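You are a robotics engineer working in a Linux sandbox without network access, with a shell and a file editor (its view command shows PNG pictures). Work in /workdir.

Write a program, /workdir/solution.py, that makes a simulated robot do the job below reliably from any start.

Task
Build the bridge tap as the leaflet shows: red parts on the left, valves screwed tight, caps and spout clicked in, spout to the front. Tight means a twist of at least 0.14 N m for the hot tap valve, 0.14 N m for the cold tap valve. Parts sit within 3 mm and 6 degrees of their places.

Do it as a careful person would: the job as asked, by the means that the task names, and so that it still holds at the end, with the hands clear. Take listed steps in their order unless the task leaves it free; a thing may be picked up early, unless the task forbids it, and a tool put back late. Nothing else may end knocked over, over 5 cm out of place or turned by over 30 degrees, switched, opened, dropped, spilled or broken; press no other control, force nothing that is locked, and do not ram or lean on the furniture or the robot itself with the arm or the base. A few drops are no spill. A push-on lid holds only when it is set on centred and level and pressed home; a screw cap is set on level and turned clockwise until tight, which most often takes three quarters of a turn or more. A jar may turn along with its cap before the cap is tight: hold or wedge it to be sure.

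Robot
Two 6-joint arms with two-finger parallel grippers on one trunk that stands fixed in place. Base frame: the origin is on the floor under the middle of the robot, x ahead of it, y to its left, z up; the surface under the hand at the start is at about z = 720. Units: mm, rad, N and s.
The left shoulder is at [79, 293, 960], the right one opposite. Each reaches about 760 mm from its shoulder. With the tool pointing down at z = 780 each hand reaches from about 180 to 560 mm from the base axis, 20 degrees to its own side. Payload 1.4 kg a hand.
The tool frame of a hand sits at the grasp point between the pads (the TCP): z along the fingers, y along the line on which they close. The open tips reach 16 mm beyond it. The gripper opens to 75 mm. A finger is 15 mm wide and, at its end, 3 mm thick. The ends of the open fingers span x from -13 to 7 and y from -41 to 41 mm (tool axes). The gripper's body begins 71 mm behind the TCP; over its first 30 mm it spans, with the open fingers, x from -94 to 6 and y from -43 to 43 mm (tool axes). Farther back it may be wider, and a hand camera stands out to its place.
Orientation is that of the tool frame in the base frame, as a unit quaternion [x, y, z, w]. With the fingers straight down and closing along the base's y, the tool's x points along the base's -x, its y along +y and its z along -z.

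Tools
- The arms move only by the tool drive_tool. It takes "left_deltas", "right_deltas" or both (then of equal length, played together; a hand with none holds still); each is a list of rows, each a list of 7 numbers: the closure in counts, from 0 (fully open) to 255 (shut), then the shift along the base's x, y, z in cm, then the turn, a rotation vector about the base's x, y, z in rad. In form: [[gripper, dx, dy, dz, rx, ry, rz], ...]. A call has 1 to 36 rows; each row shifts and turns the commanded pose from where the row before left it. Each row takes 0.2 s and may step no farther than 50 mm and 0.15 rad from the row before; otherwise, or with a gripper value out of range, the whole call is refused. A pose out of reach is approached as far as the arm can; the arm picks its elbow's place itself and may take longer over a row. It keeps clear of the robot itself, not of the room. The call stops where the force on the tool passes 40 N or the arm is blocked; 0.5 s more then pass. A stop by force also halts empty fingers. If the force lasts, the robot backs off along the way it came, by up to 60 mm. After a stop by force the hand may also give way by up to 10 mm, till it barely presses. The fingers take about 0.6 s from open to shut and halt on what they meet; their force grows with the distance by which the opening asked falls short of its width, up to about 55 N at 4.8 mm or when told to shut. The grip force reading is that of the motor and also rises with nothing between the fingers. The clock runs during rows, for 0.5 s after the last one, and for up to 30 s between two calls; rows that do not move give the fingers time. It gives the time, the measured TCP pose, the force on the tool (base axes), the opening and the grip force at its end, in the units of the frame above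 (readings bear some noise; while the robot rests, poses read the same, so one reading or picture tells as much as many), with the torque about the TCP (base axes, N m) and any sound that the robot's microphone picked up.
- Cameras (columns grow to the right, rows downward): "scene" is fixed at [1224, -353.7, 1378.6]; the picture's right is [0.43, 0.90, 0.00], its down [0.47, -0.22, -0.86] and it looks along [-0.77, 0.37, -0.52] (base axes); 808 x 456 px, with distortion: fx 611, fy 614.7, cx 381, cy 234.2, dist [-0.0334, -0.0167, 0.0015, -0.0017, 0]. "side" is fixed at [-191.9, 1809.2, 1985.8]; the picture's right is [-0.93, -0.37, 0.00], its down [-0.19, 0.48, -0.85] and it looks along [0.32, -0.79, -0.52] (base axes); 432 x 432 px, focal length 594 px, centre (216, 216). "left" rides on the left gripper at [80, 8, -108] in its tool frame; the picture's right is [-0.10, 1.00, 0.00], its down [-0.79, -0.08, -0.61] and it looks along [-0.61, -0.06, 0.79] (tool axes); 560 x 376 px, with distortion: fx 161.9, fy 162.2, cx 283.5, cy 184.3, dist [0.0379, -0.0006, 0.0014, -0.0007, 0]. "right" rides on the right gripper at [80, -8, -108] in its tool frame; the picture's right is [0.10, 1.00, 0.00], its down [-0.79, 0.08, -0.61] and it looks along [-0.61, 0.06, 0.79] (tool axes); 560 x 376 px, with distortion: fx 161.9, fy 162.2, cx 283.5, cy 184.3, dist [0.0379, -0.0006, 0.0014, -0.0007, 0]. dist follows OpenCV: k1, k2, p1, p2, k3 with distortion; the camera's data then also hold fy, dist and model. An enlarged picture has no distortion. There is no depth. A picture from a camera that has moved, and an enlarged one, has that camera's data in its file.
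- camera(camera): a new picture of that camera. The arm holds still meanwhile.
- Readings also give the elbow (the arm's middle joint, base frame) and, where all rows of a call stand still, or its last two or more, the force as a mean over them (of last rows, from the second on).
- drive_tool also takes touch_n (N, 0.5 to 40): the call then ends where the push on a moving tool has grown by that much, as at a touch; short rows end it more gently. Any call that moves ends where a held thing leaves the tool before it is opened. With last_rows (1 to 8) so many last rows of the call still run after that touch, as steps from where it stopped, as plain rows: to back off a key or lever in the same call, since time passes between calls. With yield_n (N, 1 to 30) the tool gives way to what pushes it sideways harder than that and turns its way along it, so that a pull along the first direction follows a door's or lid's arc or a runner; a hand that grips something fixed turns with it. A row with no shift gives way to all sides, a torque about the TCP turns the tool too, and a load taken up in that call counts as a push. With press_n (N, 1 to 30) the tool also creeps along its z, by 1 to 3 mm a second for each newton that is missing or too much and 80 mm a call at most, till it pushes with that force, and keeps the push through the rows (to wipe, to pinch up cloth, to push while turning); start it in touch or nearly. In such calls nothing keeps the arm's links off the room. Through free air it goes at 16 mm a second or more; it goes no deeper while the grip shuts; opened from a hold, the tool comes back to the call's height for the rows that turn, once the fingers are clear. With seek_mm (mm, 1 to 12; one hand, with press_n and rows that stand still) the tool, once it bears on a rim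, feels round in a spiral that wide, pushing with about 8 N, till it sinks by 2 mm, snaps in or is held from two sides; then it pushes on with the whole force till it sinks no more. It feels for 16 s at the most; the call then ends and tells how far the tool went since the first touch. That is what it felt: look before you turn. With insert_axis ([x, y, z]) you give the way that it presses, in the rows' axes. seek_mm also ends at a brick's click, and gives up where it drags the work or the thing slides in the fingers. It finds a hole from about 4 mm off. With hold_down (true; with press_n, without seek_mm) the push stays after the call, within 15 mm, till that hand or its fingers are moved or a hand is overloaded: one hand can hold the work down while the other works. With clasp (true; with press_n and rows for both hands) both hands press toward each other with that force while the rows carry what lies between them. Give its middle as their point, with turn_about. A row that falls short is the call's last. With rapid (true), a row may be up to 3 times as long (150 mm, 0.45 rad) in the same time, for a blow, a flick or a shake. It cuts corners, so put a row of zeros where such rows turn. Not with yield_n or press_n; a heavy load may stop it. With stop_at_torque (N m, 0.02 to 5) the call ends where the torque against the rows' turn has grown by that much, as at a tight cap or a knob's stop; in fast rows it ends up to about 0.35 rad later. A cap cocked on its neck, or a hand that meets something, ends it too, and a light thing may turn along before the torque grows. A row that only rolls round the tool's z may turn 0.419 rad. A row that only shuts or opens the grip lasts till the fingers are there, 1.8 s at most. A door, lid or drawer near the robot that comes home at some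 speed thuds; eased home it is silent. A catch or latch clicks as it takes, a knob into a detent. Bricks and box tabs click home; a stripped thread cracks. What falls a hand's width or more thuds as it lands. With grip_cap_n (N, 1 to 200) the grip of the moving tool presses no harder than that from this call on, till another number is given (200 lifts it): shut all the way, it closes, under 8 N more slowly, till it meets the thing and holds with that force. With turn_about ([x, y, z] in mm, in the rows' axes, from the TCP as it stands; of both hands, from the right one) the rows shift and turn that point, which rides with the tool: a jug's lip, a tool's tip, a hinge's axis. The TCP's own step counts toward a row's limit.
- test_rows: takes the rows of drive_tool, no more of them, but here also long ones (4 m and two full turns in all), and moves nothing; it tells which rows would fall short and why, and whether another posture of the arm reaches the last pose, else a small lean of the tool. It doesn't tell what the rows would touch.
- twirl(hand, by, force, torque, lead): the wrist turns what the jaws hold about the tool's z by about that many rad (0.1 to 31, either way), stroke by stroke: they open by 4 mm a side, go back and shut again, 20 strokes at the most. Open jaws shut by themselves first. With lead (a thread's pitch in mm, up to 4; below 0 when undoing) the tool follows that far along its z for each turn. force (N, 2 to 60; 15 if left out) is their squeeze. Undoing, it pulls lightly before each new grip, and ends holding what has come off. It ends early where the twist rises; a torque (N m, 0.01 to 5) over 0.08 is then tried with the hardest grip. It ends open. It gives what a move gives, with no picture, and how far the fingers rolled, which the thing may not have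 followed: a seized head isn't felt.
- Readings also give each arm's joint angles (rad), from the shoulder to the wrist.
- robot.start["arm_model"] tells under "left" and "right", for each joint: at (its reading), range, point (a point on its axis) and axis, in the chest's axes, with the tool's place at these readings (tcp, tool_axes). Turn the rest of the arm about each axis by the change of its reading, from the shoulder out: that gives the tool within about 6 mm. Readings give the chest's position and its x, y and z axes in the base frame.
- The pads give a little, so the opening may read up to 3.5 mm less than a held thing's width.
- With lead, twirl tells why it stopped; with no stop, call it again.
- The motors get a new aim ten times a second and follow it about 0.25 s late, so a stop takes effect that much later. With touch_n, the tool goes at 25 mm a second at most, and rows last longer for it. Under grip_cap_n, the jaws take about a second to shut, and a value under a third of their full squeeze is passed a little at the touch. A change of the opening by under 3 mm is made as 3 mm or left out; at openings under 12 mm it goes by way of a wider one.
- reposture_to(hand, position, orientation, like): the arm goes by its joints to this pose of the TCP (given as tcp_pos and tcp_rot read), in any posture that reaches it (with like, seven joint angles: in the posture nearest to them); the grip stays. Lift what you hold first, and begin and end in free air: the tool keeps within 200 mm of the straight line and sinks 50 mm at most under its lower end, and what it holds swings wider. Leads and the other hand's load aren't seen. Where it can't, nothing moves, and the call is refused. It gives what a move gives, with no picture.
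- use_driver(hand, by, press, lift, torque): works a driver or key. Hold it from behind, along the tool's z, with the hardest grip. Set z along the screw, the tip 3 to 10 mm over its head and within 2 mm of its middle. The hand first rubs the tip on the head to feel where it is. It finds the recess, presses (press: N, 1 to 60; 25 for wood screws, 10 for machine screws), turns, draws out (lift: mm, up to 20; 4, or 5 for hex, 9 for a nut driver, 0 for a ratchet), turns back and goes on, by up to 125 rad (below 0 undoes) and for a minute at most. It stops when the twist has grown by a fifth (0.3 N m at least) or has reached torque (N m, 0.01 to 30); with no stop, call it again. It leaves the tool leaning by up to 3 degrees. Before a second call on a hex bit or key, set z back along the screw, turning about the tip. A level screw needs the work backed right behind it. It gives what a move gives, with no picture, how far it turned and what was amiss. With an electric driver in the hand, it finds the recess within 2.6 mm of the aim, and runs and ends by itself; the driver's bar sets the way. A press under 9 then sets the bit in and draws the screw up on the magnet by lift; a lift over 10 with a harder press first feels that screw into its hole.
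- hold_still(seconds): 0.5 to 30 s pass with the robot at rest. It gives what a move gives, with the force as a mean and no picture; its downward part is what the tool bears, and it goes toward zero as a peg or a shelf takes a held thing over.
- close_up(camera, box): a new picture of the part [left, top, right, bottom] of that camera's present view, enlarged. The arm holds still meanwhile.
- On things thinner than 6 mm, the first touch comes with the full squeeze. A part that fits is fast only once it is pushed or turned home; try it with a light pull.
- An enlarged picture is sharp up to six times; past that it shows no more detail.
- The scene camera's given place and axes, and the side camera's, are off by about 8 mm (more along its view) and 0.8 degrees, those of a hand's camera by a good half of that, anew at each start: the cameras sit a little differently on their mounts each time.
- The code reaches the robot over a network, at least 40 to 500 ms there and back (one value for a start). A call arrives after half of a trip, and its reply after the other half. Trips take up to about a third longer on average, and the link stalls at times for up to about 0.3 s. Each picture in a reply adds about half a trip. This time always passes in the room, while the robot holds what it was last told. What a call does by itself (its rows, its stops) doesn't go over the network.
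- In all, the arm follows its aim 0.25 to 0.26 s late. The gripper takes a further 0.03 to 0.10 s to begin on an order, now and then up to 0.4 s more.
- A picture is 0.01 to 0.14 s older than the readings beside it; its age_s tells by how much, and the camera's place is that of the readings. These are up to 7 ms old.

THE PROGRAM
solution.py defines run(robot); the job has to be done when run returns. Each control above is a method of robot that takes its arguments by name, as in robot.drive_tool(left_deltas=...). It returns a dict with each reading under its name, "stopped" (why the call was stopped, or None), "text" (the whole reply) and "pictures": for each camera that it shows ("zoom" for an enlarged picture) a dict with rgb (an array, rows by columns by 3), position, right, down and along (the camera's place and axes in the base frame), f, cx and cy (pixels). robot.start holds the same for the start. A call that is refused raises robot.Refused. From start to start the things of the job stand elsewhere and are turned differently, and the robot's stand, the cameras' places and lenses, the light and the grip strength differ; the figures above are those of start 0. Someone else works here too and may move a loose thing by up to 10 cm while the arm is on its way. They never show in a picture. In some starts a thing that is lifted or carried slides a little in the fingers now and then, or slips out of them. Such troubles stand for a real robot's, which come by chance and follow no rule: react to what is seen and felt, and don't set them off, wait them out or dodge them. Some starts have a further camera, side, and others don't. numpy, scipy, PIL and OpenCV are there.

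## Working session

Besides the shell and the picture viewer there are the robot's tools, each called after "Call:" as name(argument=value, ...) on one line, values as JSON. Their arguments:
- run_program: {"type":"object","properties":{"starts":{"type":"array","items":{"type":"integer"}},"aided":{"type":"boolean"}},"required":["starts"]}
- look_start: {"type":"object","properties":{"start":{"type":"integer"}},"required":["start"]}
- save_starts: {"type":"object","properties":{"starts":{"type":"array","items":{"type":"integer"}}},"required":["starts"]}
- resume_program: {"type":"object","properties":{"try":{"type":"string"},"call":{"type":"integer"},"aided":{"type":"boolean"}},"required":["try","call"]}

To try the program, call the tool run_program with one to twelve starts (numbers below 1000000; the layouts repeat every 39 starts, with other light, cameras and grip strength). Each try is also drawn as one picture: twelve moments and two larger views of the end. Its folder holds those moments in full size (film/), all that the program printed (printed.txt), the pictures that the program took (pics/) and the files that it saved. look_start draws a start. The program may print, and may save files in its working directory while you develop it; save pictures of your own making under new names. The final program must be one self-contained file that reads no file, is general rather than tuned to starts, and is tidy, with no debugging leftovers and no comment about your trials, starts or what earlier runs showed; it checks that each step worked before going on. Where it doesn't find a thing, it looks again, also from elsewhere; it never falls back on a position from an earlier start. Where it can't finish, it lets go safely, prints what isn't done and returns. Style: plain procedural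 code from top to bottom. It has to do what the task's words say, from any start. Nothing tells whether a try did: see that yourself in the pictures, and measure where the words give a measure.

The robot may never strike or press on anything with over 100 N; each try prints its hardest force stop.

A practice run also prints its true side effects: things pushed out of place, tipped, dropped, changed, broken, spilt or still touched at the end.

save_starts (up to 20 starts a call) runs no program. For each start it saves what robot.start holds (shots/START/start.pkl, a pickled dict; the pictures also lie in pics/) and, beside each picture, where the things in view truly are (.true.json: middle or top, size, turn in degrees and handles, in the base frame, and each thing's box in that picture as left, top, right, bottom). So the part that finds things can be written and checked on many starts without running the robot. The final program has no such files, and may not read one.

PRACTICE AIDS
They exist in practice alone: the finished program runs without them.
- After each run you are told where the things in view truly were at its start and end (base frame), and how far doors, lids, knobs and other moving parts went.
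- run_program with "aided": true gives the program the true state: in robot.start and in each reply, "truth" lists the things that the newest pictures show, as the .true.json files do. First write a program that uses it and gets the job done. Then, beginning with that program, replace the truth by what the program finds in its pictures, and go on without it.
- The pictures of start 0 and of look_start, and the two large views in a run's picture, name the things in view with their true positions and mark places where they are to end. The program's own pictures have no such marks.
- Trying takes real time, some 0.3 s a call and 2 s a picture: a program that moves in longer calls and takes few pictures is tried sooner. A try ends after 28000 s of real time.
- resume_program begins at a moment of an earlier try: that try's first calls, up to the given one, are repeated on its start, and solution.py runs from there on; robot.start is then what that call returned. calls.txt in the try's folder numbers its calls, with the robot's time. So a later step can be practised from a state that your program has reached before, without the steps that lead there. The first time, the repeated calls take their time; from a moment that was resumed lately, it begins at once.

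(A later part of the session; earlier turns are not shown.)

```bash
cd /workdir; ls; wc -l dev/*.py; cat solution.py
```

```text
dev
lay.py
mont.py
pics
runs
shots
solution.py
start0
truth_all.txt
   72 dev/base0.py
   20 dev/dbg.py
  110 dev/dims.py
   26 dev/kin.py
  117 dev/p_fit.py
   65 dev/p_math.py
  140 dev/p_solid.py
   26 dev/t1.py
   24 dev/t2.py
   12 dev/t3.py
  612 total
import sys; sys.path.insert(0,'/workdir/dev')
from base0 import *
def run(robot):
    setup(robot)
    a=ARM['right']
    f=open('log.txt','w')
    def rep(tag,r):
        q,_=ik(a,a['p'],a['R'],a['q']);qc,e=ik(a,a['cp'],a['cR'],q)
        J=fk(a,q)[2].copy();J[:3]/=1000
        LOG[-1].update(tag=tag,qq=q,qc=qc)
        extra=[l for l in r['text'].split('\n') if not l.startswith(('left','right_','chest','time','right joints'))]
        if tag!='ramp': print(tag,r['time_s'],'p',a['p'],'dq',((qc-q)*1000).round(0),'tau',(J.T@a['F']).round(2),'F',a['F'],extra,file=f)
        return q
    def line(p,R,n): 
        w=rotvec(R@a['cR'].T);return [(a['cp']+(p-a['cp'])*k/n,rot(w*k/n)@a['cR']) for k in range(1,n+1)]
    def hold(n=3): return [(a['cp'],a['cR'])]*n
    dk=np.array([t['centre'] for t in robot.start['truth'] if 'oak' in t['name']][0])
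    az=np.arctan2(dk[1]+300,dk[0]-60)
    send(a,line(np.array([dk[0],dk[1],900.]),tool(az,.75),20),grip=255)
    q,_=ik(a,a['cp'],a['cR'],a['q'])
    st=np.array([1.5,3,3,3,2,2])/1000
    for sg in [1]*30+[-1]*42:
        q=q+sg*st;p,R,_=fk(a,q)
        rep('ramp',send(a,[(p,R)]*2))
    send(a,line(np.array([dk[0],dk[1],810.]),tool(az,.75),10))
    for z in (790,780,770,760):
        q0=rep('down',send(a,line(np.array([dk[0],dk[1],z]),tool(az,.75),3)+[(np.array([dk[0],dk[1],z]),tool(az,.75))]*2))
    J=fk(a,q0)[2].copy();J[:3]/=1000
    qb,_=ik(a,a['cp'],a['cR'],q0)
    for kp4 in (40,10):
      for F in (5,10,15,20,25,30,0):
        p,R,_=fk(a,qb+J[:3].T@[0,0,-F]/np.array([80,80,80,kp4,10,10]))
        r=send(a,line(p,R,6 if F else 14)+[(p,R)]*3)
        rep('push %d %d'%(kp4,F),r)
        if r['stopped']: break
    r=absorb(robot.reposture_to(hand='right',position=[dk[0],dk[1],850],orientation=Rotation.from_matrix(tool(az,.75)).as_quat().tolist()))
    a['cp'],a['cR']=np.array([dk[0],dk[1],850.]),tool(az,.75);rep('repo',r)
    rep('hold',send(a,hold()))
    pickle.dump(LOG,open('log.pkl','wb'))
```

```bash
cd /workdir; cat dev/base0.py dev/kin.py dev/p_math.py
```

```text
import numpy as np, cv2, pickle
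from scipy.spatial.transform import Rotation
UP=np.array([0,0,1.])
JOINTS=[0,1,3,4,5,6]
ARM={}; G={}
LOG=[]
def rot(v): return cv2.Rodrigues(np.array(v,float))[0]
def rotvec(R): return Rotation.from_matrix(R).as_rotvec()
def unit(v): return v/np.linalg.norm(v)
def tool(az,pitch): return rot([0,0,az])@rot([0,-pitch,0])@np.diag([-1.,1,-1])
def fk(a,q):
    R=np.eye(3);t=a['chest'].copy();P=np.empty((6,3));A=np.empty((6,3))
    for k in range(6):
        P[k]=R@a['point'][k]+t;A[k]=R@a['axis'][k]
        D=rot(A[k]*(q[k]-a['at'][k]));R=D@R;t=D@(t-P[k])+P[k]
    p=R@a['tcp']+t
    return p,R@a['axes'],np.vstack([np.cross(A,p-P).T,A.T])
W6=np.array([1,1,1,200,200,200.])
def ik(a,p,R,q):
    for i in range(40):
        pp,RR,J=fk(a,q)
        e=np.r_[p-pp,rotvec(R@RR.T)]*W6
        if e@e<1e-4: break
        J=J*W6[:,None]
        d=J.T@np.linalg.solve(J@J.T+4*np.eye(6),e)
        q=np.clip(q+d*min(1,.4/np.abs(d).max()),a['range'][:,0],a['range'][:,1])
    return q,np.linalg.norm(e)
def absorb(r):
    for h,a in ARM.items():
        if h+'_tcp_pos' in r:
            a['p']=np.array(r[h+'_tcp_pos']);a['R']=Rotation.from_quat(r[h+'_tcp_rot']).as_matrix()
            a['q']=np.array(r[h+'_joint angles'])[JOINTS];a['gap']=r[h+'_finger_gap']
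            a['F']=np.r_[r[h+'_contact_force'],r[h+'_torque']]
    if 'truth' in r: G['truth']=r['truth']
    return r
def setup(robot):
    G['robot']=robot;s=robot.start
    m0=s.get('arm_model') or pickle.load(open('/workdir/shots/0/start.pkl','rb'))['arm_model']
    for h in('left','right'):
        m=m0[h];g=lambda k:np.array(m[k],float)[JOINTS]
        u,_,v=np.linalg.svd(np.array(m['tool_axes']).T)
        ARM[h]=dict(name=h,at=g('at'),range=g('range'),point=g('point'),axis=np.array([unit(x) for x in g('axis')]),tcp=np.array(m['tcp']),axes=u@v,chest=np.array([0,0,960.]),grip=0)
    absorb(s)
    for a in ARM.values(): a['cp'],a['cR']=a['p'].copy(),a['R'].copy()
def send(a,poses,grip=None,**o):
    if grip is not None:a['grip']=grip
    rows=[]
    for p,R in poses:
        d=p-a['cp'];w=rotvec(R@a['cR'].T)
        n=int(max(np.linalg.norm(d)/45,np.linalg.norm(w)/.14))+1
        rows+=[[a['grip'],*map(float,d/n/10),*map(float,w/n)]]*n
        a['cp'],a['cR']=p,R
    for i in range(0,len(rows),36):
        r=absorb(G['robot'].drive_tool(**{a['name']+'_deltas':rows[i:i+36]},**o))
    LOG.append(dict(h=a['name'],t=r['time_s'],cp=a['cp'],cR=a['cR'],p=a['p'],R=a['R'],q=a['q'],F=a['F'],gap=a['gap'],stop=r['stopped']))
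    return r
def proj(p,P):
    d=np.array(P,float)-p['position']
    x,y,z=d@p['right'],d@p['down'],d@p['along']
    x/=z;y/=z
    k=p.get('dist',np.zeros(5)); r2=x*x+y*y
    s=1+k[0]*r2+k[1]*r2*r2
    return p['cx']+p['f']*x*s,p['cy']+p.get('fy',p['f'])*y*s,z
def zoom(cam,pic,P,size,name):
    u,v,z=proj(pic,P);H,W=pic['rgb'].shape[:2]
    h=max(H/6,min(H,size*pic['f']/z));w=h*W/H
    x=float(np.clip(u-w/2,0,W-w));y=float(np.clip(v-h/2,0,H-h))
    r=G['robot'].close_up(camera=cam,box=[int(x),int(y),int(x+w),int(y+h)])
    z=r['pictures']['zoom']
    cv2.imwrite(name+'.png',z['rgb'][:,:,::-1])
    pickle.dump((z,r.get('truth'),{h:(a['p'],a['R'],a['q']) for h,a in ARM.items()}),open(name+'.pkl','wb'))
    return z
import numpy as np, pickle
from scipy.spatial.transform import Rotation as Rot
def rotv(v): return Rot.from_rotvec(v).as_matrix()
def logr(R): return Rot.from_matrix(R).as_rotvec()
J=[0,1,3,4,5,6]
def fk(m,q,frames=False):
    R=np.eye(3);t=np.array([0,0,960.]);P=[];A=[]
    for k,j in enumerate(J):
        p=R@m['point'][j]+t; a=R@m['axis'][j]; a=a/np.linalg.norm(a)
        P.append(p);A.append(a)
        D=rotv(a*(q[k]-m['at'][j])); R=D@R; t=D@(t-p)+p
    p=R@m['tcp']+t; T=R@np.array(m['tool_axes']).T
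    return (p,T,np.array(P),np.array(A)) if frames else (p,T)
def ik(m,p,T,q0=None,n=60):
    q=np.array([m['at'][j] for j in J]) if q0 is None else np.array(q0)
    lim=np.array([m['range'][j] for j in J])
    for i in range(n):
        pp,TT,P,A=fk(m,q,True)
        e=np.r_[p-pp,200*logr(T@TT.T)]
        if np.linalg.norm(e)<.05: break
        Jm=np.vstack([np.cross(A,pp-P).T,200*A.T])
        d=Jm.T@np.linalg.solve(Jm@Jm.T+25*np.eye(6),e)
        q=np.clip(q+d*min(1,.4/np.abs(d).max()),lim[:,0],lim[:,1])
    return q,np.linalg.norm(e)
def tool(az,pitch):
    return rotv([0,0,az])@rotv([0,-pitch,0])@np.diag([-1.,1,-1])
import numpy as np
import cv2
from scipy.spatial.transform import Rotation

X, Y, Z = np.eye(3)


# ---------------------------------------------------------------- poses (4 x 4, mm)

def unit(v):
    return np.asarray(v, float) / (np.linalg.norm(v) + 1e-12)


def rot(vector):
    return cv2.Rodrigues(np.array(vector, float))[0]


def rotvec(R):
    return Rotation.from_matrix(R).as_rotvec()


def pose(p=(0, 0, 0), R=None):
    T = np.eye(4)
    T[:3, 3] = p
    if R is not None:
        T[:3, :3] = R
    return T


def inv(T):
    return pose(-T[:3, :3].T @ T[:3, 3], T[:3, :3].T)


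def apply(T, points):
    return np.asarray(points, float) @ T[:3, :3].T + T[:3, 3]


def shifted(T, by):
    return pose(by) @ T


def turned(T, vector, about):
    R = rot(vector)
    return pose(about - R @ about, R) @ T


def swing(a, b):
    """The smallest rotation vector that takes direction a to direction b."""
    a, b = unit(a), unit(b)
    c = np.cross(a, b)
    if np.linalg.norm(c) < 1e-9:
        return np.zeros(3) if a @ b > 0 else np.pi * unit(np.cross(a, Y if abs(a[0]) > .9 else X))
    return unit(c) * np.arctan2(np.linalg.norm(c), a @ b)


def wrap(angle, period=2 * np.pi):
    return (angle + period / 2) % period - period / 2


def heading(v):
    return np.arctan2(v[1], v[0])


def lean(T):
    return np.arccos(np.clip(T[2, 2], -1, 1))
```

```bash
cd /workdir; cat dev/p_solid.py dev/p_fit.py dev/dbg.py dev/dims.py; cat dev/dims.json | head -c 2500
```

```text
from p_math import *

# ---------------------------------------------------------------- solids and their outlines

def lathe(profile, origin=(0, 0, 0), axis=Z, seen=True):
    """A turned solid. The profile runs anticlockwise through (radius, height, is the corner a visible line)."""
    a = np.array(profile, float)
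    d = np.diff(a[:, :2], axis=0)
    length = np.linalg.norm(d, axis=1)
    along = d / length[:, None]
    normal = np.c_[along[:, 1], -along[:, 0]]
    T = pose(origin, rot(swing(Z, axis)))
    mid = (a[:, 1].max() + a[:, 1].min()) / 2
    return dict(T=T, rz=a[:, :2], line=a[:, 2] > 0, along=along, normal=normal, length=length, seen=seen,
                level=(normal * a[:-1, :2]).sum(1), middle=apply(T, [0, 0, mid]),
                reach=np.hypot(a[:, 0], a[:, 1] - mid).max())


def prism(corners, low, high, T=None, seen=True):
    """A convex outline (anticlockwise) drawn out from one height to another."""
    c = np.array(corners, float)
    n = len(c)
    side = np.roll(c, -1, 0) - c
    normal = np.r_[np.c_[side[:, 1], -side[:, 0], np.zeros(n)] / np.linalg.norm(side, axis=1)[:, None], [-Z, Z]]
    level = np.r_[(normal[:n, :2] * c).sum(1), -low, high]
    bottom, top = np.c_[c, np.full(n, low)], np.c_[c, np.full(n, high)]
    k = np.arange(n)
    T = np.eye(4) if T is None else T
    middle = np.r_[c.mean(0), (low + high) / 2]
    return dict(T=T, normal=normal, level=level, seen=seen, start=np.r_[bottom, top, bottom],
                end=np.r_[np.roll(bottom, -1, 0), np.roll(top, -1, 0), top],
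                faces=np.r_[np.c_[k, np.full(n, n)], np.c_[k, np.full(n, n + 1)], np.c_[k, (k - 1) % n]],
                middle=apply(T, middle), reach=np.linalg.norm(top - middle, axis=1).max())


def box(x0, x1, y0, y1, z0, z1, seen=True):
    return prism([(x0, y0), (x1, y0), (x1, y1), (x0, y1)], z0, z1, seen=seen)


def moved(solids, T, seen=True):
    return [dict(s, T=T @ s['T'], middle=apply(T, s['middle']), seen=seen and s['seen']) for s in solids]


def spread(lengths, step):
    """For pieces of these lengths: the piece and the fraction along it of evenly spaced samples."""
    count = np.maximum(1, np.round(lengths / step)).astype(int)
    piece = np.repeat(np.arange(len(count)), count)
    return piece, (np.arange(len(piece)) - (np.cumsum(count) - count)[piece] + .5) / count[piece]


def solid_outline(s, eye, step):
    """Points, tangents and outward directions of the lines that one solid shows to an eye (its own frame)."""
    if 'rz' not in s:
        facing = s['normal'] @ eye > s['level']
        shown = facing[s['faces']].any(1)
        start, run = s['start'][shown], (s['end'] - s['start'])[shown]
        length = np.linalg.norm(run, axis=1)
        i, t = spread(length, step)
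        return start[i] + t[:, None] * run[i], (run / length[:, None])[i], s['normal'][s['faces'][shown]].sum(1)[i]
    rz, normal = s['rz'], s['normal']
    away, bearing = np.hypot(eye[0], eye[1]), heading(eye)
    i, t = spread(2 * np.pi * rz[:, 0], step)
    angle = 2 * np.pi * t
    before, after = np.maximum(i - 1, 0), np.minimum(i, len(normal) - 1)
    if np.allclose(rz[0], rz[-1]):
        before = (i - 1) % len(normal)
    front = [normal[k, 0] * away * np.cos(angle) + normal[k, 1] * eye[2] > s['level'][k] for k in (before, after)]
    keep = ((front[0] != front[1]) | (s['line'][i] & front[0])) & (rz[i, 0] > 1) & (i < len(rz) - 1)
    rings = np.c_[rz[i], angle, np.zeros((len(i), 2)), np.ones(len(i)), normal[before] + normal[after]][keep]
    with np.errstate(divide='ignore', invalid='ignore'):
        graze = (s['level'] - normal[:, 1] * eye[2]) / (normal[:, 0] * away)
    k = np.flatnonzero((np.abs(graze) < 1) & (normal[:, 0] > 0) & (s['length'] > .4 * step))
    i, t = spread(s['length'][k], step)
    k = k[i]
    flank = np.c_[rz[k] + s['along'][k] * (t * s['length'][k])[:, None], np.arccos(graze[k]), s['along'][k],
                  np.zeros(len(k)), normal[k]]
    r, z, angle, dr, dz, around, nr, nz = np.r_[rings, flank, flank * [1, 1, -1, 1, 1, 1, 1, 1]].T
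    c, n = np.cos(angle + bearing), np.sin(angle + bearing)
    return np.c_[r * c, r * n, z], np.c_[dr * c - around * n, dr * n + around * c, dz], np.c_[nr * c, nr * n, nz]


def hidden(solids, points, eye):
    """Which points have one of the solids between them and the eye."""
    out = np.zeros(len(points), bool)
    rays = eye - points
    span = np.linalg.norm(rays, axis=1)
    rays = rays / span[:, None]
    for s in solids:
        to = s['middle'] - points
        ahead = np.clip((to * rays).sum(1), 0, span)
        k = np.flatnonzero(~out & (((to - ahead[:, None] * rays) ** 2).sum(1) < s['reach'] ** 2))
        if not len(k):
            continue
        p, d = apply(inv(s['T']), points[k]), rays[k] @ s['T'][:3, :3]
        with np.errstate(divide='ignore', invalid='ignore'):
            if 'rz' in s:
                nr, nz = s['normal'].T
                g, h = s['level'] - nz * p[:, 2:], -nz * d[:, 2:]
                a = nr ** 2 * (d[:, :2] ** 2).sum(1)[:, None] - h * h
                b = nr ** 2 * (p[:, :2] * d[:, :2]).sum(1)[:, None] - g * h
                c = nr ** 2 * (p[:, :2] ** 2).sum(1)[:, None] - g * g
                root = np.sqrt(b * b - a * c + 1e-9)
                for t in ((-b - root) / a, (-b + root) / a):
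                    r = np.hypot(p[:, :1] + t * d[:, :1], p[:, 1:2] + t * d[:, 1:2]) - s['rz'][:-1, 0]
                    z = p[:, 2:] + t * d[:, 2:] - s['rz'][:-1, 1]
                    on = r * s['along'][:, 0] + z * s['along'][:, 1]
                    hit = (t > 0) & (t < span[k, None]) & (on >= 0) & (on <= s['length']) & (abs(r * nr + z * nz) < .05)
                    out[k] |= hit.any(1)
            else:
                rate = d @ s['normal'].T
                t = (s['level'] - p @ s['normal'].T) / (rate + 1e-12)
                enter, leave = np.where(rate < 0, t, 0).max(1), np.where(rate >= 0, t, 1e9).min(1)
                out[k] |= (enter < leave) & (enter < span[k])
    return out


def outline(solids, T, view, screens=(), gap=6):
    """The visible lines of a thing at pose T, about gap pixels apart: points and tangents in the thing's frame."""
    eye = apply(inv(T), view['T'][:3, 3])
    found = []
    for s in solids:
        if s['seen']:
            step = gap * max(np.linalg.norm(s['middle'] - eye), 90) / view['f']
            p, t, n = solid_outline(s, apply(inv(s['T']), eye), step)
            found.append(np.c_[apply(s['T'], p), t @ s['T'][:3, :3].T, n @ s['T'][:3, :3].T])
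    found = np.concatenate(found)
    found = found[in_view(view, apply(T, found[:, :3]), 3)]
    lifted = found[:, :3] + .25 * found[:, 6:]
    found = found[~hidden(list(solids) + moved(screens, inv(T)), lifted, eye)]
    return found[:, :3], found[:, 3:6]


def project(view, points):
    c = apply(inv(view['T']), points)
    return c[..., :2] / np.maximum(c[..., 2:], 1) * view['f'] + view['c'], c[..., 2]


def in_view(view, points, margin=0):
    uv, depth = project(view, points)
    return (depth > 20) & (uv >= margin).all(-1) & (uv <= np.array(view['rgb'].shape[1::-1]) - 1 - margin).all(-1)
from p_solid import *

# ---------------------------------------------------------------- fitting outlines to pictures

def make_view(picture):
    """A picture without distortion, with its camera pose and its maps of colour edges."""
    axes = np.array([picture['right'], picture['down'], picture['along']], float).T
    u, _, v = np.linalg.svd(axes)
    rgb = np.asarray(picture['rgb'], np.float32)
    tone = np.sqrt(cv2.GaussianBlur(rgb, (0, 0), .9) + 8) * 16
    r, g, b = cv2.split(tone)
    layers = cv2.merge([(r + g + b) * .25, (r + g) * .6 - b * 1.2, (r - g) * 1.1])
    dx, dy = cv2.Sobel(layers, -1, 1, 0, scale=.125), cv2.Sobel(layers, -1, 0, 1, scale=.125)
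    xx, yy, xy = (dx * dx).sum(2), (dy * dy).sum(2), (dx * dy).sum(2)
    faint = max(1.0, 5 * float(np.percentile(xx + yy, 30)))
    return dict(T=pose(picture['position'], u @ v), f=float(picture['f']), rgb=rgb,
                c=np.array([picture['cx'], picture['cy']], float) - .5,
                edges=cv2.merge([xx - yy, 2 * xy, xx + yy]) / faint)


def sample(image, uv):
    flat = np.ascontiguousarray(uv.reshape(len(uv), -1, 2), np.float32)
    return cv2.remap(image, flat, None, cv2.INTER_LINEAR).reshape(uv.shape[:-1] + image.shape[2:])


def across(view, T, points, tangents):
    """Pixels of outline points, and the picture's directions across the outline there."""
    uv = project(view, apply(T, points))[0]
    d = project(view, apply(T, points + .1 * tangents))[0] - uv
    d /= np.linalg.norm(d, axis=1)[:, None] + 1e-9
    return uv, np.c_[-d[:, 1], d[:, 0]]


def edges_near(view, uv, normal, reach):
    """Offsets and weights of the like-directed edges on a short line across each outline point."""
    steps = np.arange(-reach - 1, reach + 2)
    e = sample(view['edges'], uv[:, None] + normal[:, None] * steps[:, None])
    aligned = e[..., 0] * (normal[:, :1] ** 2 - normal[:, 1:] ** 2) + e[..., 1] * 2 * normal[:, :1] * normal[:, 1:]
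    size = np.sqrt(np.maximum(aligned + e[..., 2], 0) / 2)
    a, b, c = size[:, :-2], size[:, 1:-1], size[:, 2:]
    peak = (b >= a) & (b > c)
    weight = np.clip(aligned / (e[..., 2] + 2), 0, 1)[:, 1:-1] ** 3 * peak
    return steps[1:-1] + .5 * (a - c) / np.where(peak, a - 2 * b + c, -1) * peak, weight


def pixel_rates(view, T, points, normal, pivot):
    """How fast outline points cross the picture as the thing shifts, and turns about the pivot."""
    world = apply(T, points)
    c = apply(inv(view['T']), world)
    g = np.c_[normal, -(normal * c[:, :2]).sum(1) / c[:, 2]] * (view['f'] / c[:, 2:]) @ view['T'][:3, :3].T
    return np.c_[g, np.cross(world - pivot, g)]


def fit(solids, T, views, doubt, pivot=None, screens=(), reach=8, prior=None):
    """Moves a thing from pose T till its outline lies on the edges of the views. doubt is the spread of the prior
    pose (three shifts, three turns about the pivot). Gives the pose, the share of outline found and the spread left."""
    prior = T if prior is None else prior
    local = np.zeros(3) if pivot is None else pivot
    stiffness = np.diag(1 / np.square(doubt))
    share, info = 0.0, stiffness
    for width in [w for w in (reach, reach / 2) if w > 3] + [3, 2]:
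        pivot, rates, offsets, weights = apply(T, local), [], [], []
        for view in views:
            points, tangents = outline(solids, T, view, screens)
            if len(points) > 8:
                uv, normal = across(view, T, points, tangents)
                offset, weight = edges_near(view, uv, normal, int(1.5 * width) + 1)
                rates.append(pixel_rates(view, T, points, normal, pivot))
                offsets.append(offset)
                weights.append(weight)
        if not rates:
            return T, 0.0, np.array(doubt, float)
        rates, offsets, weights = map(np.concatenate, (rates, offsets, weights))
        off = np.r_[pivot - apply(prior, local), rotvec(T[:3, :3] @ prior[:3, :3].T)]
        step = np.zeros(6)
        for sigma in width * np.array([.6, .5, .42, .36, .3, .3]):
            miss = offsets - (rates @ step)[:, None]
            belief = weights * np.exp(-.5 * (miss / sigma) ** 2)
            total = belief.sum(1)
            trust = total / (total + .15) / (3 * sigma ** 2)
            info = rates.T @ (rates * trust[:, None]) + stiffness
            pull = rates.T @ (trust * (belief * miss).sum(1) / (total + 1e-9)) - stiffness @ (off + step)
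            step += np.linalg.solve(info, pull)
        share = float((weights * np.exp(-.5 * (offsets - (rates @ step)[:, None]) ** 2)).max(1).mean())
        T = shifted(turned(T, step[3:], pivot), step[:3])
    return T, share, np.sqrt(np.diag(np.linalg.inv(info)))


def coarse_map(view, blur):
    if ('coarse', blur) not in view:
        e = view['edges']
        soft = e[..., :2] / (e[..., 2:] + 6 + cv2.GaussianBlur(e[..., 2], (0, 0), 2.5)[..., None])
        view['coarse', blur] = cv2.GaussianBlur(soft, (0, 0), blur * .7)
    return view['coarse', blur]


def slide(solids, T, view, radius, pivot, screens=(), blur=2, keep=1):
    """The best places for a thing when it is slid across the view by up to radius (mm): (score, pose) each."""
    points, tangents = outline(solids, T, view, screens)
    if len(points) < 12:
        return []
    some = np.linspace(0, len(points) - 1, min(len(points), 220)).astype(int)
    uv, n = across(view, T, points[some], tangents[some])
    scale = view['f'] / project(view, apply(T, pivot))[1]
    half = int(radius * scale / blur) + 1
    edge = half * blur
    field = coarse_map(view, blur)
    padded = cv2.copyMakeBorder(field, edge, edge + 1, edge, edge + 1, cv2.BORDER_CONSTANT)
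    score = np.zeros((2 * half + 1, 2 * half + 1, 2), np.float32)
    wanted = np.c_[n[:, 0] ** 2 - n[:, 1] ** 2, 2 * n[:, 0] * n[:, 1]].astype(np.float32)
    for (u, v), w in zip(np.round(uv).astype(int), wanted):
        score += padded[v:v + 2 * edge + 1:blur, u:u + 2 * edge + 1:blur] * w
    score = score.sum(2) / len(uv)
    v, u = np.nonzero(score >= cv2.dilate(score, np.ones((5, 5), np.uint8)))
    best = np.argsort(-score[v, u])[:keep]
    return [(float(score[v[k], u[k]]), shifted(T, view['T'][:3, :2] @ [u[k] - half, v[k] - half] * blur / scale))
            for k in best]
from p_fit import *
import pickle,glob
def draw(view,items,screens=(),scale=1,gap=3):
    im=cv2.resize(view['rgb'].astype(np.uint8),None,fx=scale,fy=scale,interpolation=cv2.INTER_CUBIC)
    for k,(sol,T) in enumerate(items):
        p,t=outline(sol,T,view,screens,gap=gap)
        for u,v in (project(view,apply(T,p))[0]+.5)*scale-.5:
            cv2.circle(im,(int(u*16),int(v*16)),10,[(0,255,255),(255,0,255),(0,255,0),(0,0,255)][k%4],-1,cv2.LINE_AA,4)
    return im
def sheet(ims,cols,out,rot=True,labels=None):
    h=max(i.shape[0] for i in ims);w=max(i.shape[1] for i in ims)
    W=np.zeros((h*((len(ims)+cols-1)//cols),w*cols,3),np.uint8)
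    for k,i in enumerate(ims):
        i=np.ascontiguousarray(i[::-1,::-1] if rot else i)
        if labels: cv2.putText(i,labels[k],(3,14),0,.45,(0,0,0),3);cv2.putText(i,labels[k],(3,14),0,.45,(255,255,255),1)
        W[(k//cols)*h:(k//cols)*h+i.shape[0],(k%cols)*w:(k%cols)*w+i.shape[1]]=i
    cv2.imwrite(out,W[:,:,::-1])
def crop(im,uv,size):
    x,y=int(uv[0]-size/2),int(uv[1]-size/2)
    return cv2.warpAffine(im,np.float32([[1,0,-x],[0,1,-y]]),(size,size))
from dbg import *
import sys,json,os
from scipy.spatial import cKDTree
from scipy.optimize import least_squares
def cyl(r,z0,z1,e=1): return [(0,z0,0),(r,z0,e),(r,z1,e),(0,z1,0)]
def flange(p): return [lathe([(p['h'],0,1),(27,0,1),(27,p['z1'],1),(p['r2'],p['z2'],0),(p['r3'],12,0),(p['h'],12,1),(p['h'],0,1)])]
def shroud(p): return [lathe([(p['b'],0,1),(18.5,0,1),(18.5,p['z1'],0),(p['r2'],p['z2'],0),(p['r3'],24,1),(p['h'],24,1),(p['h'],p['z4'],1),(p['b'],p['z4'],1),(p['b'],0,1)])]
def bush(p): return [lathe([(p['h'],0,1),(p['c'],0,1),(p['s'],p['z1'],0),(p['s'],p['z2'],1),(16,p['z2'],1),(16,35,1),(p['h'],35,1),(p['h'],0,1)])]
def cap(p): return [lathe([(0,0,0),(11,0,1),(11,p['z0'],0),(p['r0'],p['z1'],0),(p['r1'],p['z1'],1),(p['r2'],p['z2'],0),(0,p['H'],0)])]
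def handle(p):
    o=[lathe([(p['h'],0,1),(p['r'],0,1),(p['r'],p['z1'],1),(p['r1'],16,1),(p['h'],16,1),(p['h'],0,1)])]
    k,c=p['k'],p['c']
    for d in (X,Y,-X,-Y):
        o.append(lathe([(p['a'],p['r'],0),(p['a2'],p['l'],0)]+[(k*np.cos(t),c+k*np.sin(t),0) for t in(-.5,0,.5,1,1.57)],(0,0,p['z']),d))
    return o
def valve(p):
    return [prism([(p['R']*np.cos(t),p['R']*np.sin(t)) for t in np.arange(6)*np.pi/3],0,p['z1']),
      lathe([(p['r1'],p['z1'],0),(p['r1'],p['z2'],1),(p['r2'],p['z2'],1),(p['r2'],p['z3'],1),(p['s'],p['z3'],1),(p['s'],p['z4'],0),(p['s2'],48,1),(0,48,0)])]
def body(p):
    o=[lathe(cyl(p['t'],-75,75,0),(0,0,p['tz']),Y)]
    for y in(-90,90):
        o.append(lathe([(p['hb'],20,0),(p['hb'],0,1),(p['f'],0,1),(p['f'],p['fz'],1),(p['r0'],p['z0'],0),(p['r0'],p['z1'],0),(p['r2'],p['z2'],0),(p['r2'],p['z3'],0),(p['r4'],p['z4'],0),(p['r4'],p['b0'],1),(p['r4'],p['b1'],1),(p['r4'],p['z5'],0),(18,p['z6'],1),(18,p['H'],1),(p['h'],p['H'],1),(p['h'],50,0),(0,50,0)],(0,y,0)))
    o.append(lathe([(0,p['c0'],0),(p['cr0'],p['c0'],0),(p['cr'],p['c1'],0),(p['cr'],p['c2'],0),(p['cl'],p['c3'],1),(p['cl'],78,1),(p['ch'],78,1),(p['ch'],50,0),(0,50,0)]))
    return o
def spout(p):
    o=[lathe([(0,0,0),(p['s0'],0,1),(p['s'],p['z0'],0),(p['s'],p['z1'],1),(14,p['z1'],1),(14,p['z2'],0),(p['c'],p['z3'],0),(p['c'],p['z4'],1),(p['t'],p['z4'],1),(p['t'],p['zb'],0)])]
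    B=p['B'];pts=[np.array([-B+B*np.cos(t),0,p['zb']+B*np.sin(t)]) for t in np.linspace(0,np.pi,15)]
    for a,b in zip(pts,pts[1:]): o.append(lathe([(p['t'],0,0),(p['t'],np.linalg.norm(b-a),0)],a,b-a))
    o.append(lathe([(0,p['o0'],0),(p['o'],p['o0'],1),(p['o'],p['o1'],1),(p['t'],p['o2'],0),(p['t'],p['zb'],0)],(-2*B,0,0)))
    return o
def deck(p):
    o=[box(-55+p['e'],55-p['e'],-140+p['e'],140-p['e'],p['zb'],0)]
    for y in(-90,90):
        o.append(lathe([(p['r'],0,1),(p['r'],p['z1'],0),(p['r1'],p['H'],1),(p['h'],p['H'],1),(p['h'],10,0),(0,10,0)],(p['x'],y,0)))
        o.append(lathe([(p['dr'],-1,0),(p['dr'],0.05,1),(0,.05,0)],(p['dx'],np.sign(y)*p['dy'],0)))
    return o
P0=dict(flange=dict(h=10.7,z1=7,r2=22,z2=10,r3=16),shroud=dict(b=14.3,z1=12,r2=16,z2=19,r3=11.5,h=8,z4=15),bush=dict(h=10,c=10.5,s=12,z1=2,z2=27),
 cap=dict(H=12.8,z0=9.8,r0=10,z1=11,r1=8.5,r2=5.5,z2=12.3),handle=dict(h=4.4,r=11,z1=14,r1=9.5,k=5.5,c=25,a=3.6,a2=3.6,l=19,z=8),
 valve=dict(R=13.6,z1=12,r1=11,z2=14,r2=7.5,z3=20,s=4,z4=46,s2=3),
 body=dict(H=70,t=10,tz=44,hb=10.7,f=18,fz=4,r0=15,z0=7,z1=27,r2=17.5,z2=36,z3=52,r4=16,z4=60,b0=62,b1=69,z5=71,z6=74,h=10,c0=27,cr0=9,cr=16,c1=35,c2=72,cl=17.5,c3=74,c4=78,ch=12.5),
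 spout=dict(s0=8,s=9.5,z0=2,z1=18,z2=27,c=11.5,z3=33,z4=35,t=10,zb=144,B=60,o0=109,o=12,o1=124,o2=126),
 deck=dict(e=.3,zb=-30,r=10,z1=30,r1=7.5,H=34,h=5.5,x=5,dr=7,dx=-38,dy=90))
KEY=dict(flange='flange',shroud='shroud',bush='bush',cap='cap',handle='handle',valve='tap_valve',body='body',spout='swan',deck='oak')
def start_pose(kind,t):
    c=np.array(t['centre']);yaw=np.radians(t['yaw'])
    if kind=='spout': return pose(c+[59,107,0],rot([np.pi/2,0,0]))
    if kind=='deck': return pose(c-[0,0,2])
    if kind=='valve': return pose(c-[0,0,14],rot([0,0,yaw+np.pi/2]))
    h=t['size'][2]/2
    if t['tilt']==0: return pose(c-[0,0,h],rot([0,0,yaw+(np.pi/2 if kind=='body' else 0)]))
    if t['tilt']==180: return pose(c+[0,0,h],rot([np.pi,0,0]))
    if t['tilt'] in(90,83):
        d=np.array([np.cos(yaw),np.sin(yaw),0])
        R=np.c_[np.cross(-d,np.cross(d,Z)),-d,np.cross(d,Z)]
        if kind=='bush': R=rot([0,0,np.radians(53)])@rot([0,np.radians(83),0])
        return pose(c-R[:,2]*h,R)
def load(kind):
    out=[]
    for f in sorted(glob.glob('../runs/00[89]_*/z_[0-9]*%s*.pkl'%KEY[kind])):
        z,truth,arms=pickle.load(open(f,'rb'))
        v=make_view(z);v['file']=f
        name=' '.join(os.path.basename(f)[:-4].split('_')[2:-1])
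        ts=[t for t in truth if t['name']==name]
        if not ts: continue
        t=min(ts,key=lambda t:np.linalg.norm(project(v,t['centre'])[0]-np.array(v['rgb'].shape[1::-1])/2))
        T=start_pose(kind,t)
        if T is not None: out.append([v,T,np.array(t['centre'])])
    return out
if __name__=='__main__':
  PP=json.load(open('dims.json')) if os.path.exists('dims.json') else {}
  for kind in sys.argv[1:]:
    build=globals()[kind];p=dict(P0[kind]);p.update(PP.get(kind,{}));data=load(kind);M=build(p)
    rnd=kind in('flange','shroud','bush','cap')
    good=[]
    for v,T,c in data:
        piv=apply(inv(T),c);best=None
        for tw in ([0] if kind not in('body','deck','spout') else [0,.03,-.03]):
          for s,T1 in slide(M,turned(T,v['T'][:3,2]*tw,c),v,30,piv,blur=3,keep=2):
            r=fit(M,T1,[v],[8,8,8,.04,.04,.04],piv,reach=12)
            if best is None or r[1]>best[1]: best=r
        if best: good.append([v,best[0],piv,best[1],T])
    th=np.median([g[3] for g in good]);good=[g for g in good if g[3]>=th*.8][:24]
    keys=list(p)
    for it,w in enumerate((5,4,3,2,2)):
        rows=[];H=np.zeros((len(keys),)*2);b=np.zeros(len(keys))
        Ms=[build({**p,k:p[k]+.15}) for k in keys]
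        for g in good:
            v=g[0];g[1],g[3],_=fit(M,g[1],[v],[8,8,8,.04,.04,.04],g[2],reach=w);T=g[1]
            pts,tan=outline(M,T,v,gap=4);uv,n=across(v,T,pts,tan);off,wt=edges_near(v,uv,n,w+1)
            bel=wt*np.exp(-.5*(off/(w*.5))**2);k=bel.argmax(1);i=np.arange(len(k));o=off[i,k];W=bel[i,k]
            A=pixel_rates(v,T,pts,n,apply(T,g[2]));B=[]
            for Mk in Ms:
                p2,t2=outline(Mk,T,v,gap=2);d,j=cKDTree(np.c_[p2,np.abs(t2)]).query(np.c_[pts,np.abs(tan)])
                u2,n2=across(v,T,p2[j],t2[j]);dd=((u2-uv)*n2).sum(1)*np.sign((n*n2).sum(1))
                px=v['f']/project(v,apply(T,g[2]))[1]
                B.append(np.where((np.abs(dd)<.25*px)&(np.abs(dd)>.02*px),dd/.15,0))
            B=np.array(B).T
            AA=A.T@(A*W[:,None])+np.diag(1/np.square([8,8,8,.04,.04,.04]));AB=A.T@(B*W[:,None])
            H+=B.T@(B*W[:,None])-AB.T@np.linalg.solve(AA,AB);b+=B.T@(W*o)-AB.T@np.linalg.solve(AA,A.T@(W*o))
        d=np.clip(np.linalg.solve(H+30*np.eye(len(keys)),b),-1.5,1.5)
        p={k:round(float(p[k]+x),2) for k,x in zip(keys,d)};M=build(p)
    print(kind,len(good),'of',len(data),'share %.2f'%np.mean([g[3] for g in good]),p)
    PP[kind]=p;json.dump(PP,open('dims.json','w'))
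    pickle.dump([(g[0]['file'],g[1],g[4]) for g in good],open('fits_%s.pkl'%kind,'wb'))
    ims=[]
    for g in sorted(good,key=lambda g:-g[3])[:: max(1,len(good)//4)][:4]:
        v=g[0];im=draw(v,[(M,g[1])],gap=5)
        if kind not in('body','deck','spout'): im=crop(im,project(v,apply(g[1],g[2]))[0],260)
        ims.append(im)
    sheet(ims,4 if kind not in('body','deck','spout') else 2,'../pics/d_%s.png'%kind,rot=False)
{"flange": {"h": 10.86, "z1": 7.85, "r2": 22.05, "z2": 10.08, "r3": 16.0}, "shroud": {"b": 14.17, "z1": 12.4, "r2": 16.93, "z2": 16.96, "r3": 12.23, "h": 8.42, "z4": 13.96}, "bush": {"h": 10.17, "c": 11.0, "s": 12.62, "z1": 1.48, "z2": 26.0}, "handle": {"h": 4.58, "r": 11.32, "z1": 13.75, "r1": 9.98, "k": 5.5, "c": 25.5, "a": 3.88, "a2": 3.2, "l": 19.89, "z": 8.16}, "valve": {"R": 13.34, "z1": 11.97, "r1": 10.42, "z2": 12.45, "r2": 7.7, "z3": 19.86, "s": 4.08, "z4": 46.09, "s2": 2.99}, "cap": {"H": 11.89, "z0": 9.12, "r0": 9.13, "z1": 10.26, "r1": 8.79, "r2": 5.44, "z2": 11.58}, "body": {"H": 70.05, "t": 9.64, "tz": 40.23, "hb": 10.87, "f": 16.7, "fz": 4.02, "r0": 14.97, "z0": 7.33, "z1": 25.4, "r2": 17.47, "z2": 32.0, "z3": 48.44, "r4": 16.03, "z4": 54.98, "b0": 56.0, "b1": 62.95, "z5": 63.02, "z6": 65.69, "h": 10.21, "c0": 25.95, "cr0": 12.47, "cr": 15.75, "c1": 32.15, "c2": 73.74, "cl": 17.44, "c3": 75.04, "c4": 78.55, "ch": 12.61}, "spout": {"s0": 9.29, "s": 9.83, "z0": 2.89, "z1": 23.53, "z2": 29.71, "c": 11.04, "z3": 37.85, "z4": 37.66, "t": 9.71, "zb": 143.49, "B": 60.09, "o0": 110.88, "o": 11.25, "o1": 126.09, "o2": 128.42}, "deck": {"e": 0.96, "zb": -28.26, "r": 9.86, "z1": 30.54, "r1": 5.68, "H": 33.84, "h": 5.34, "x": 1.11, "dr": 6.33, "dx": -40.83, "dy": 89.8}}
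```

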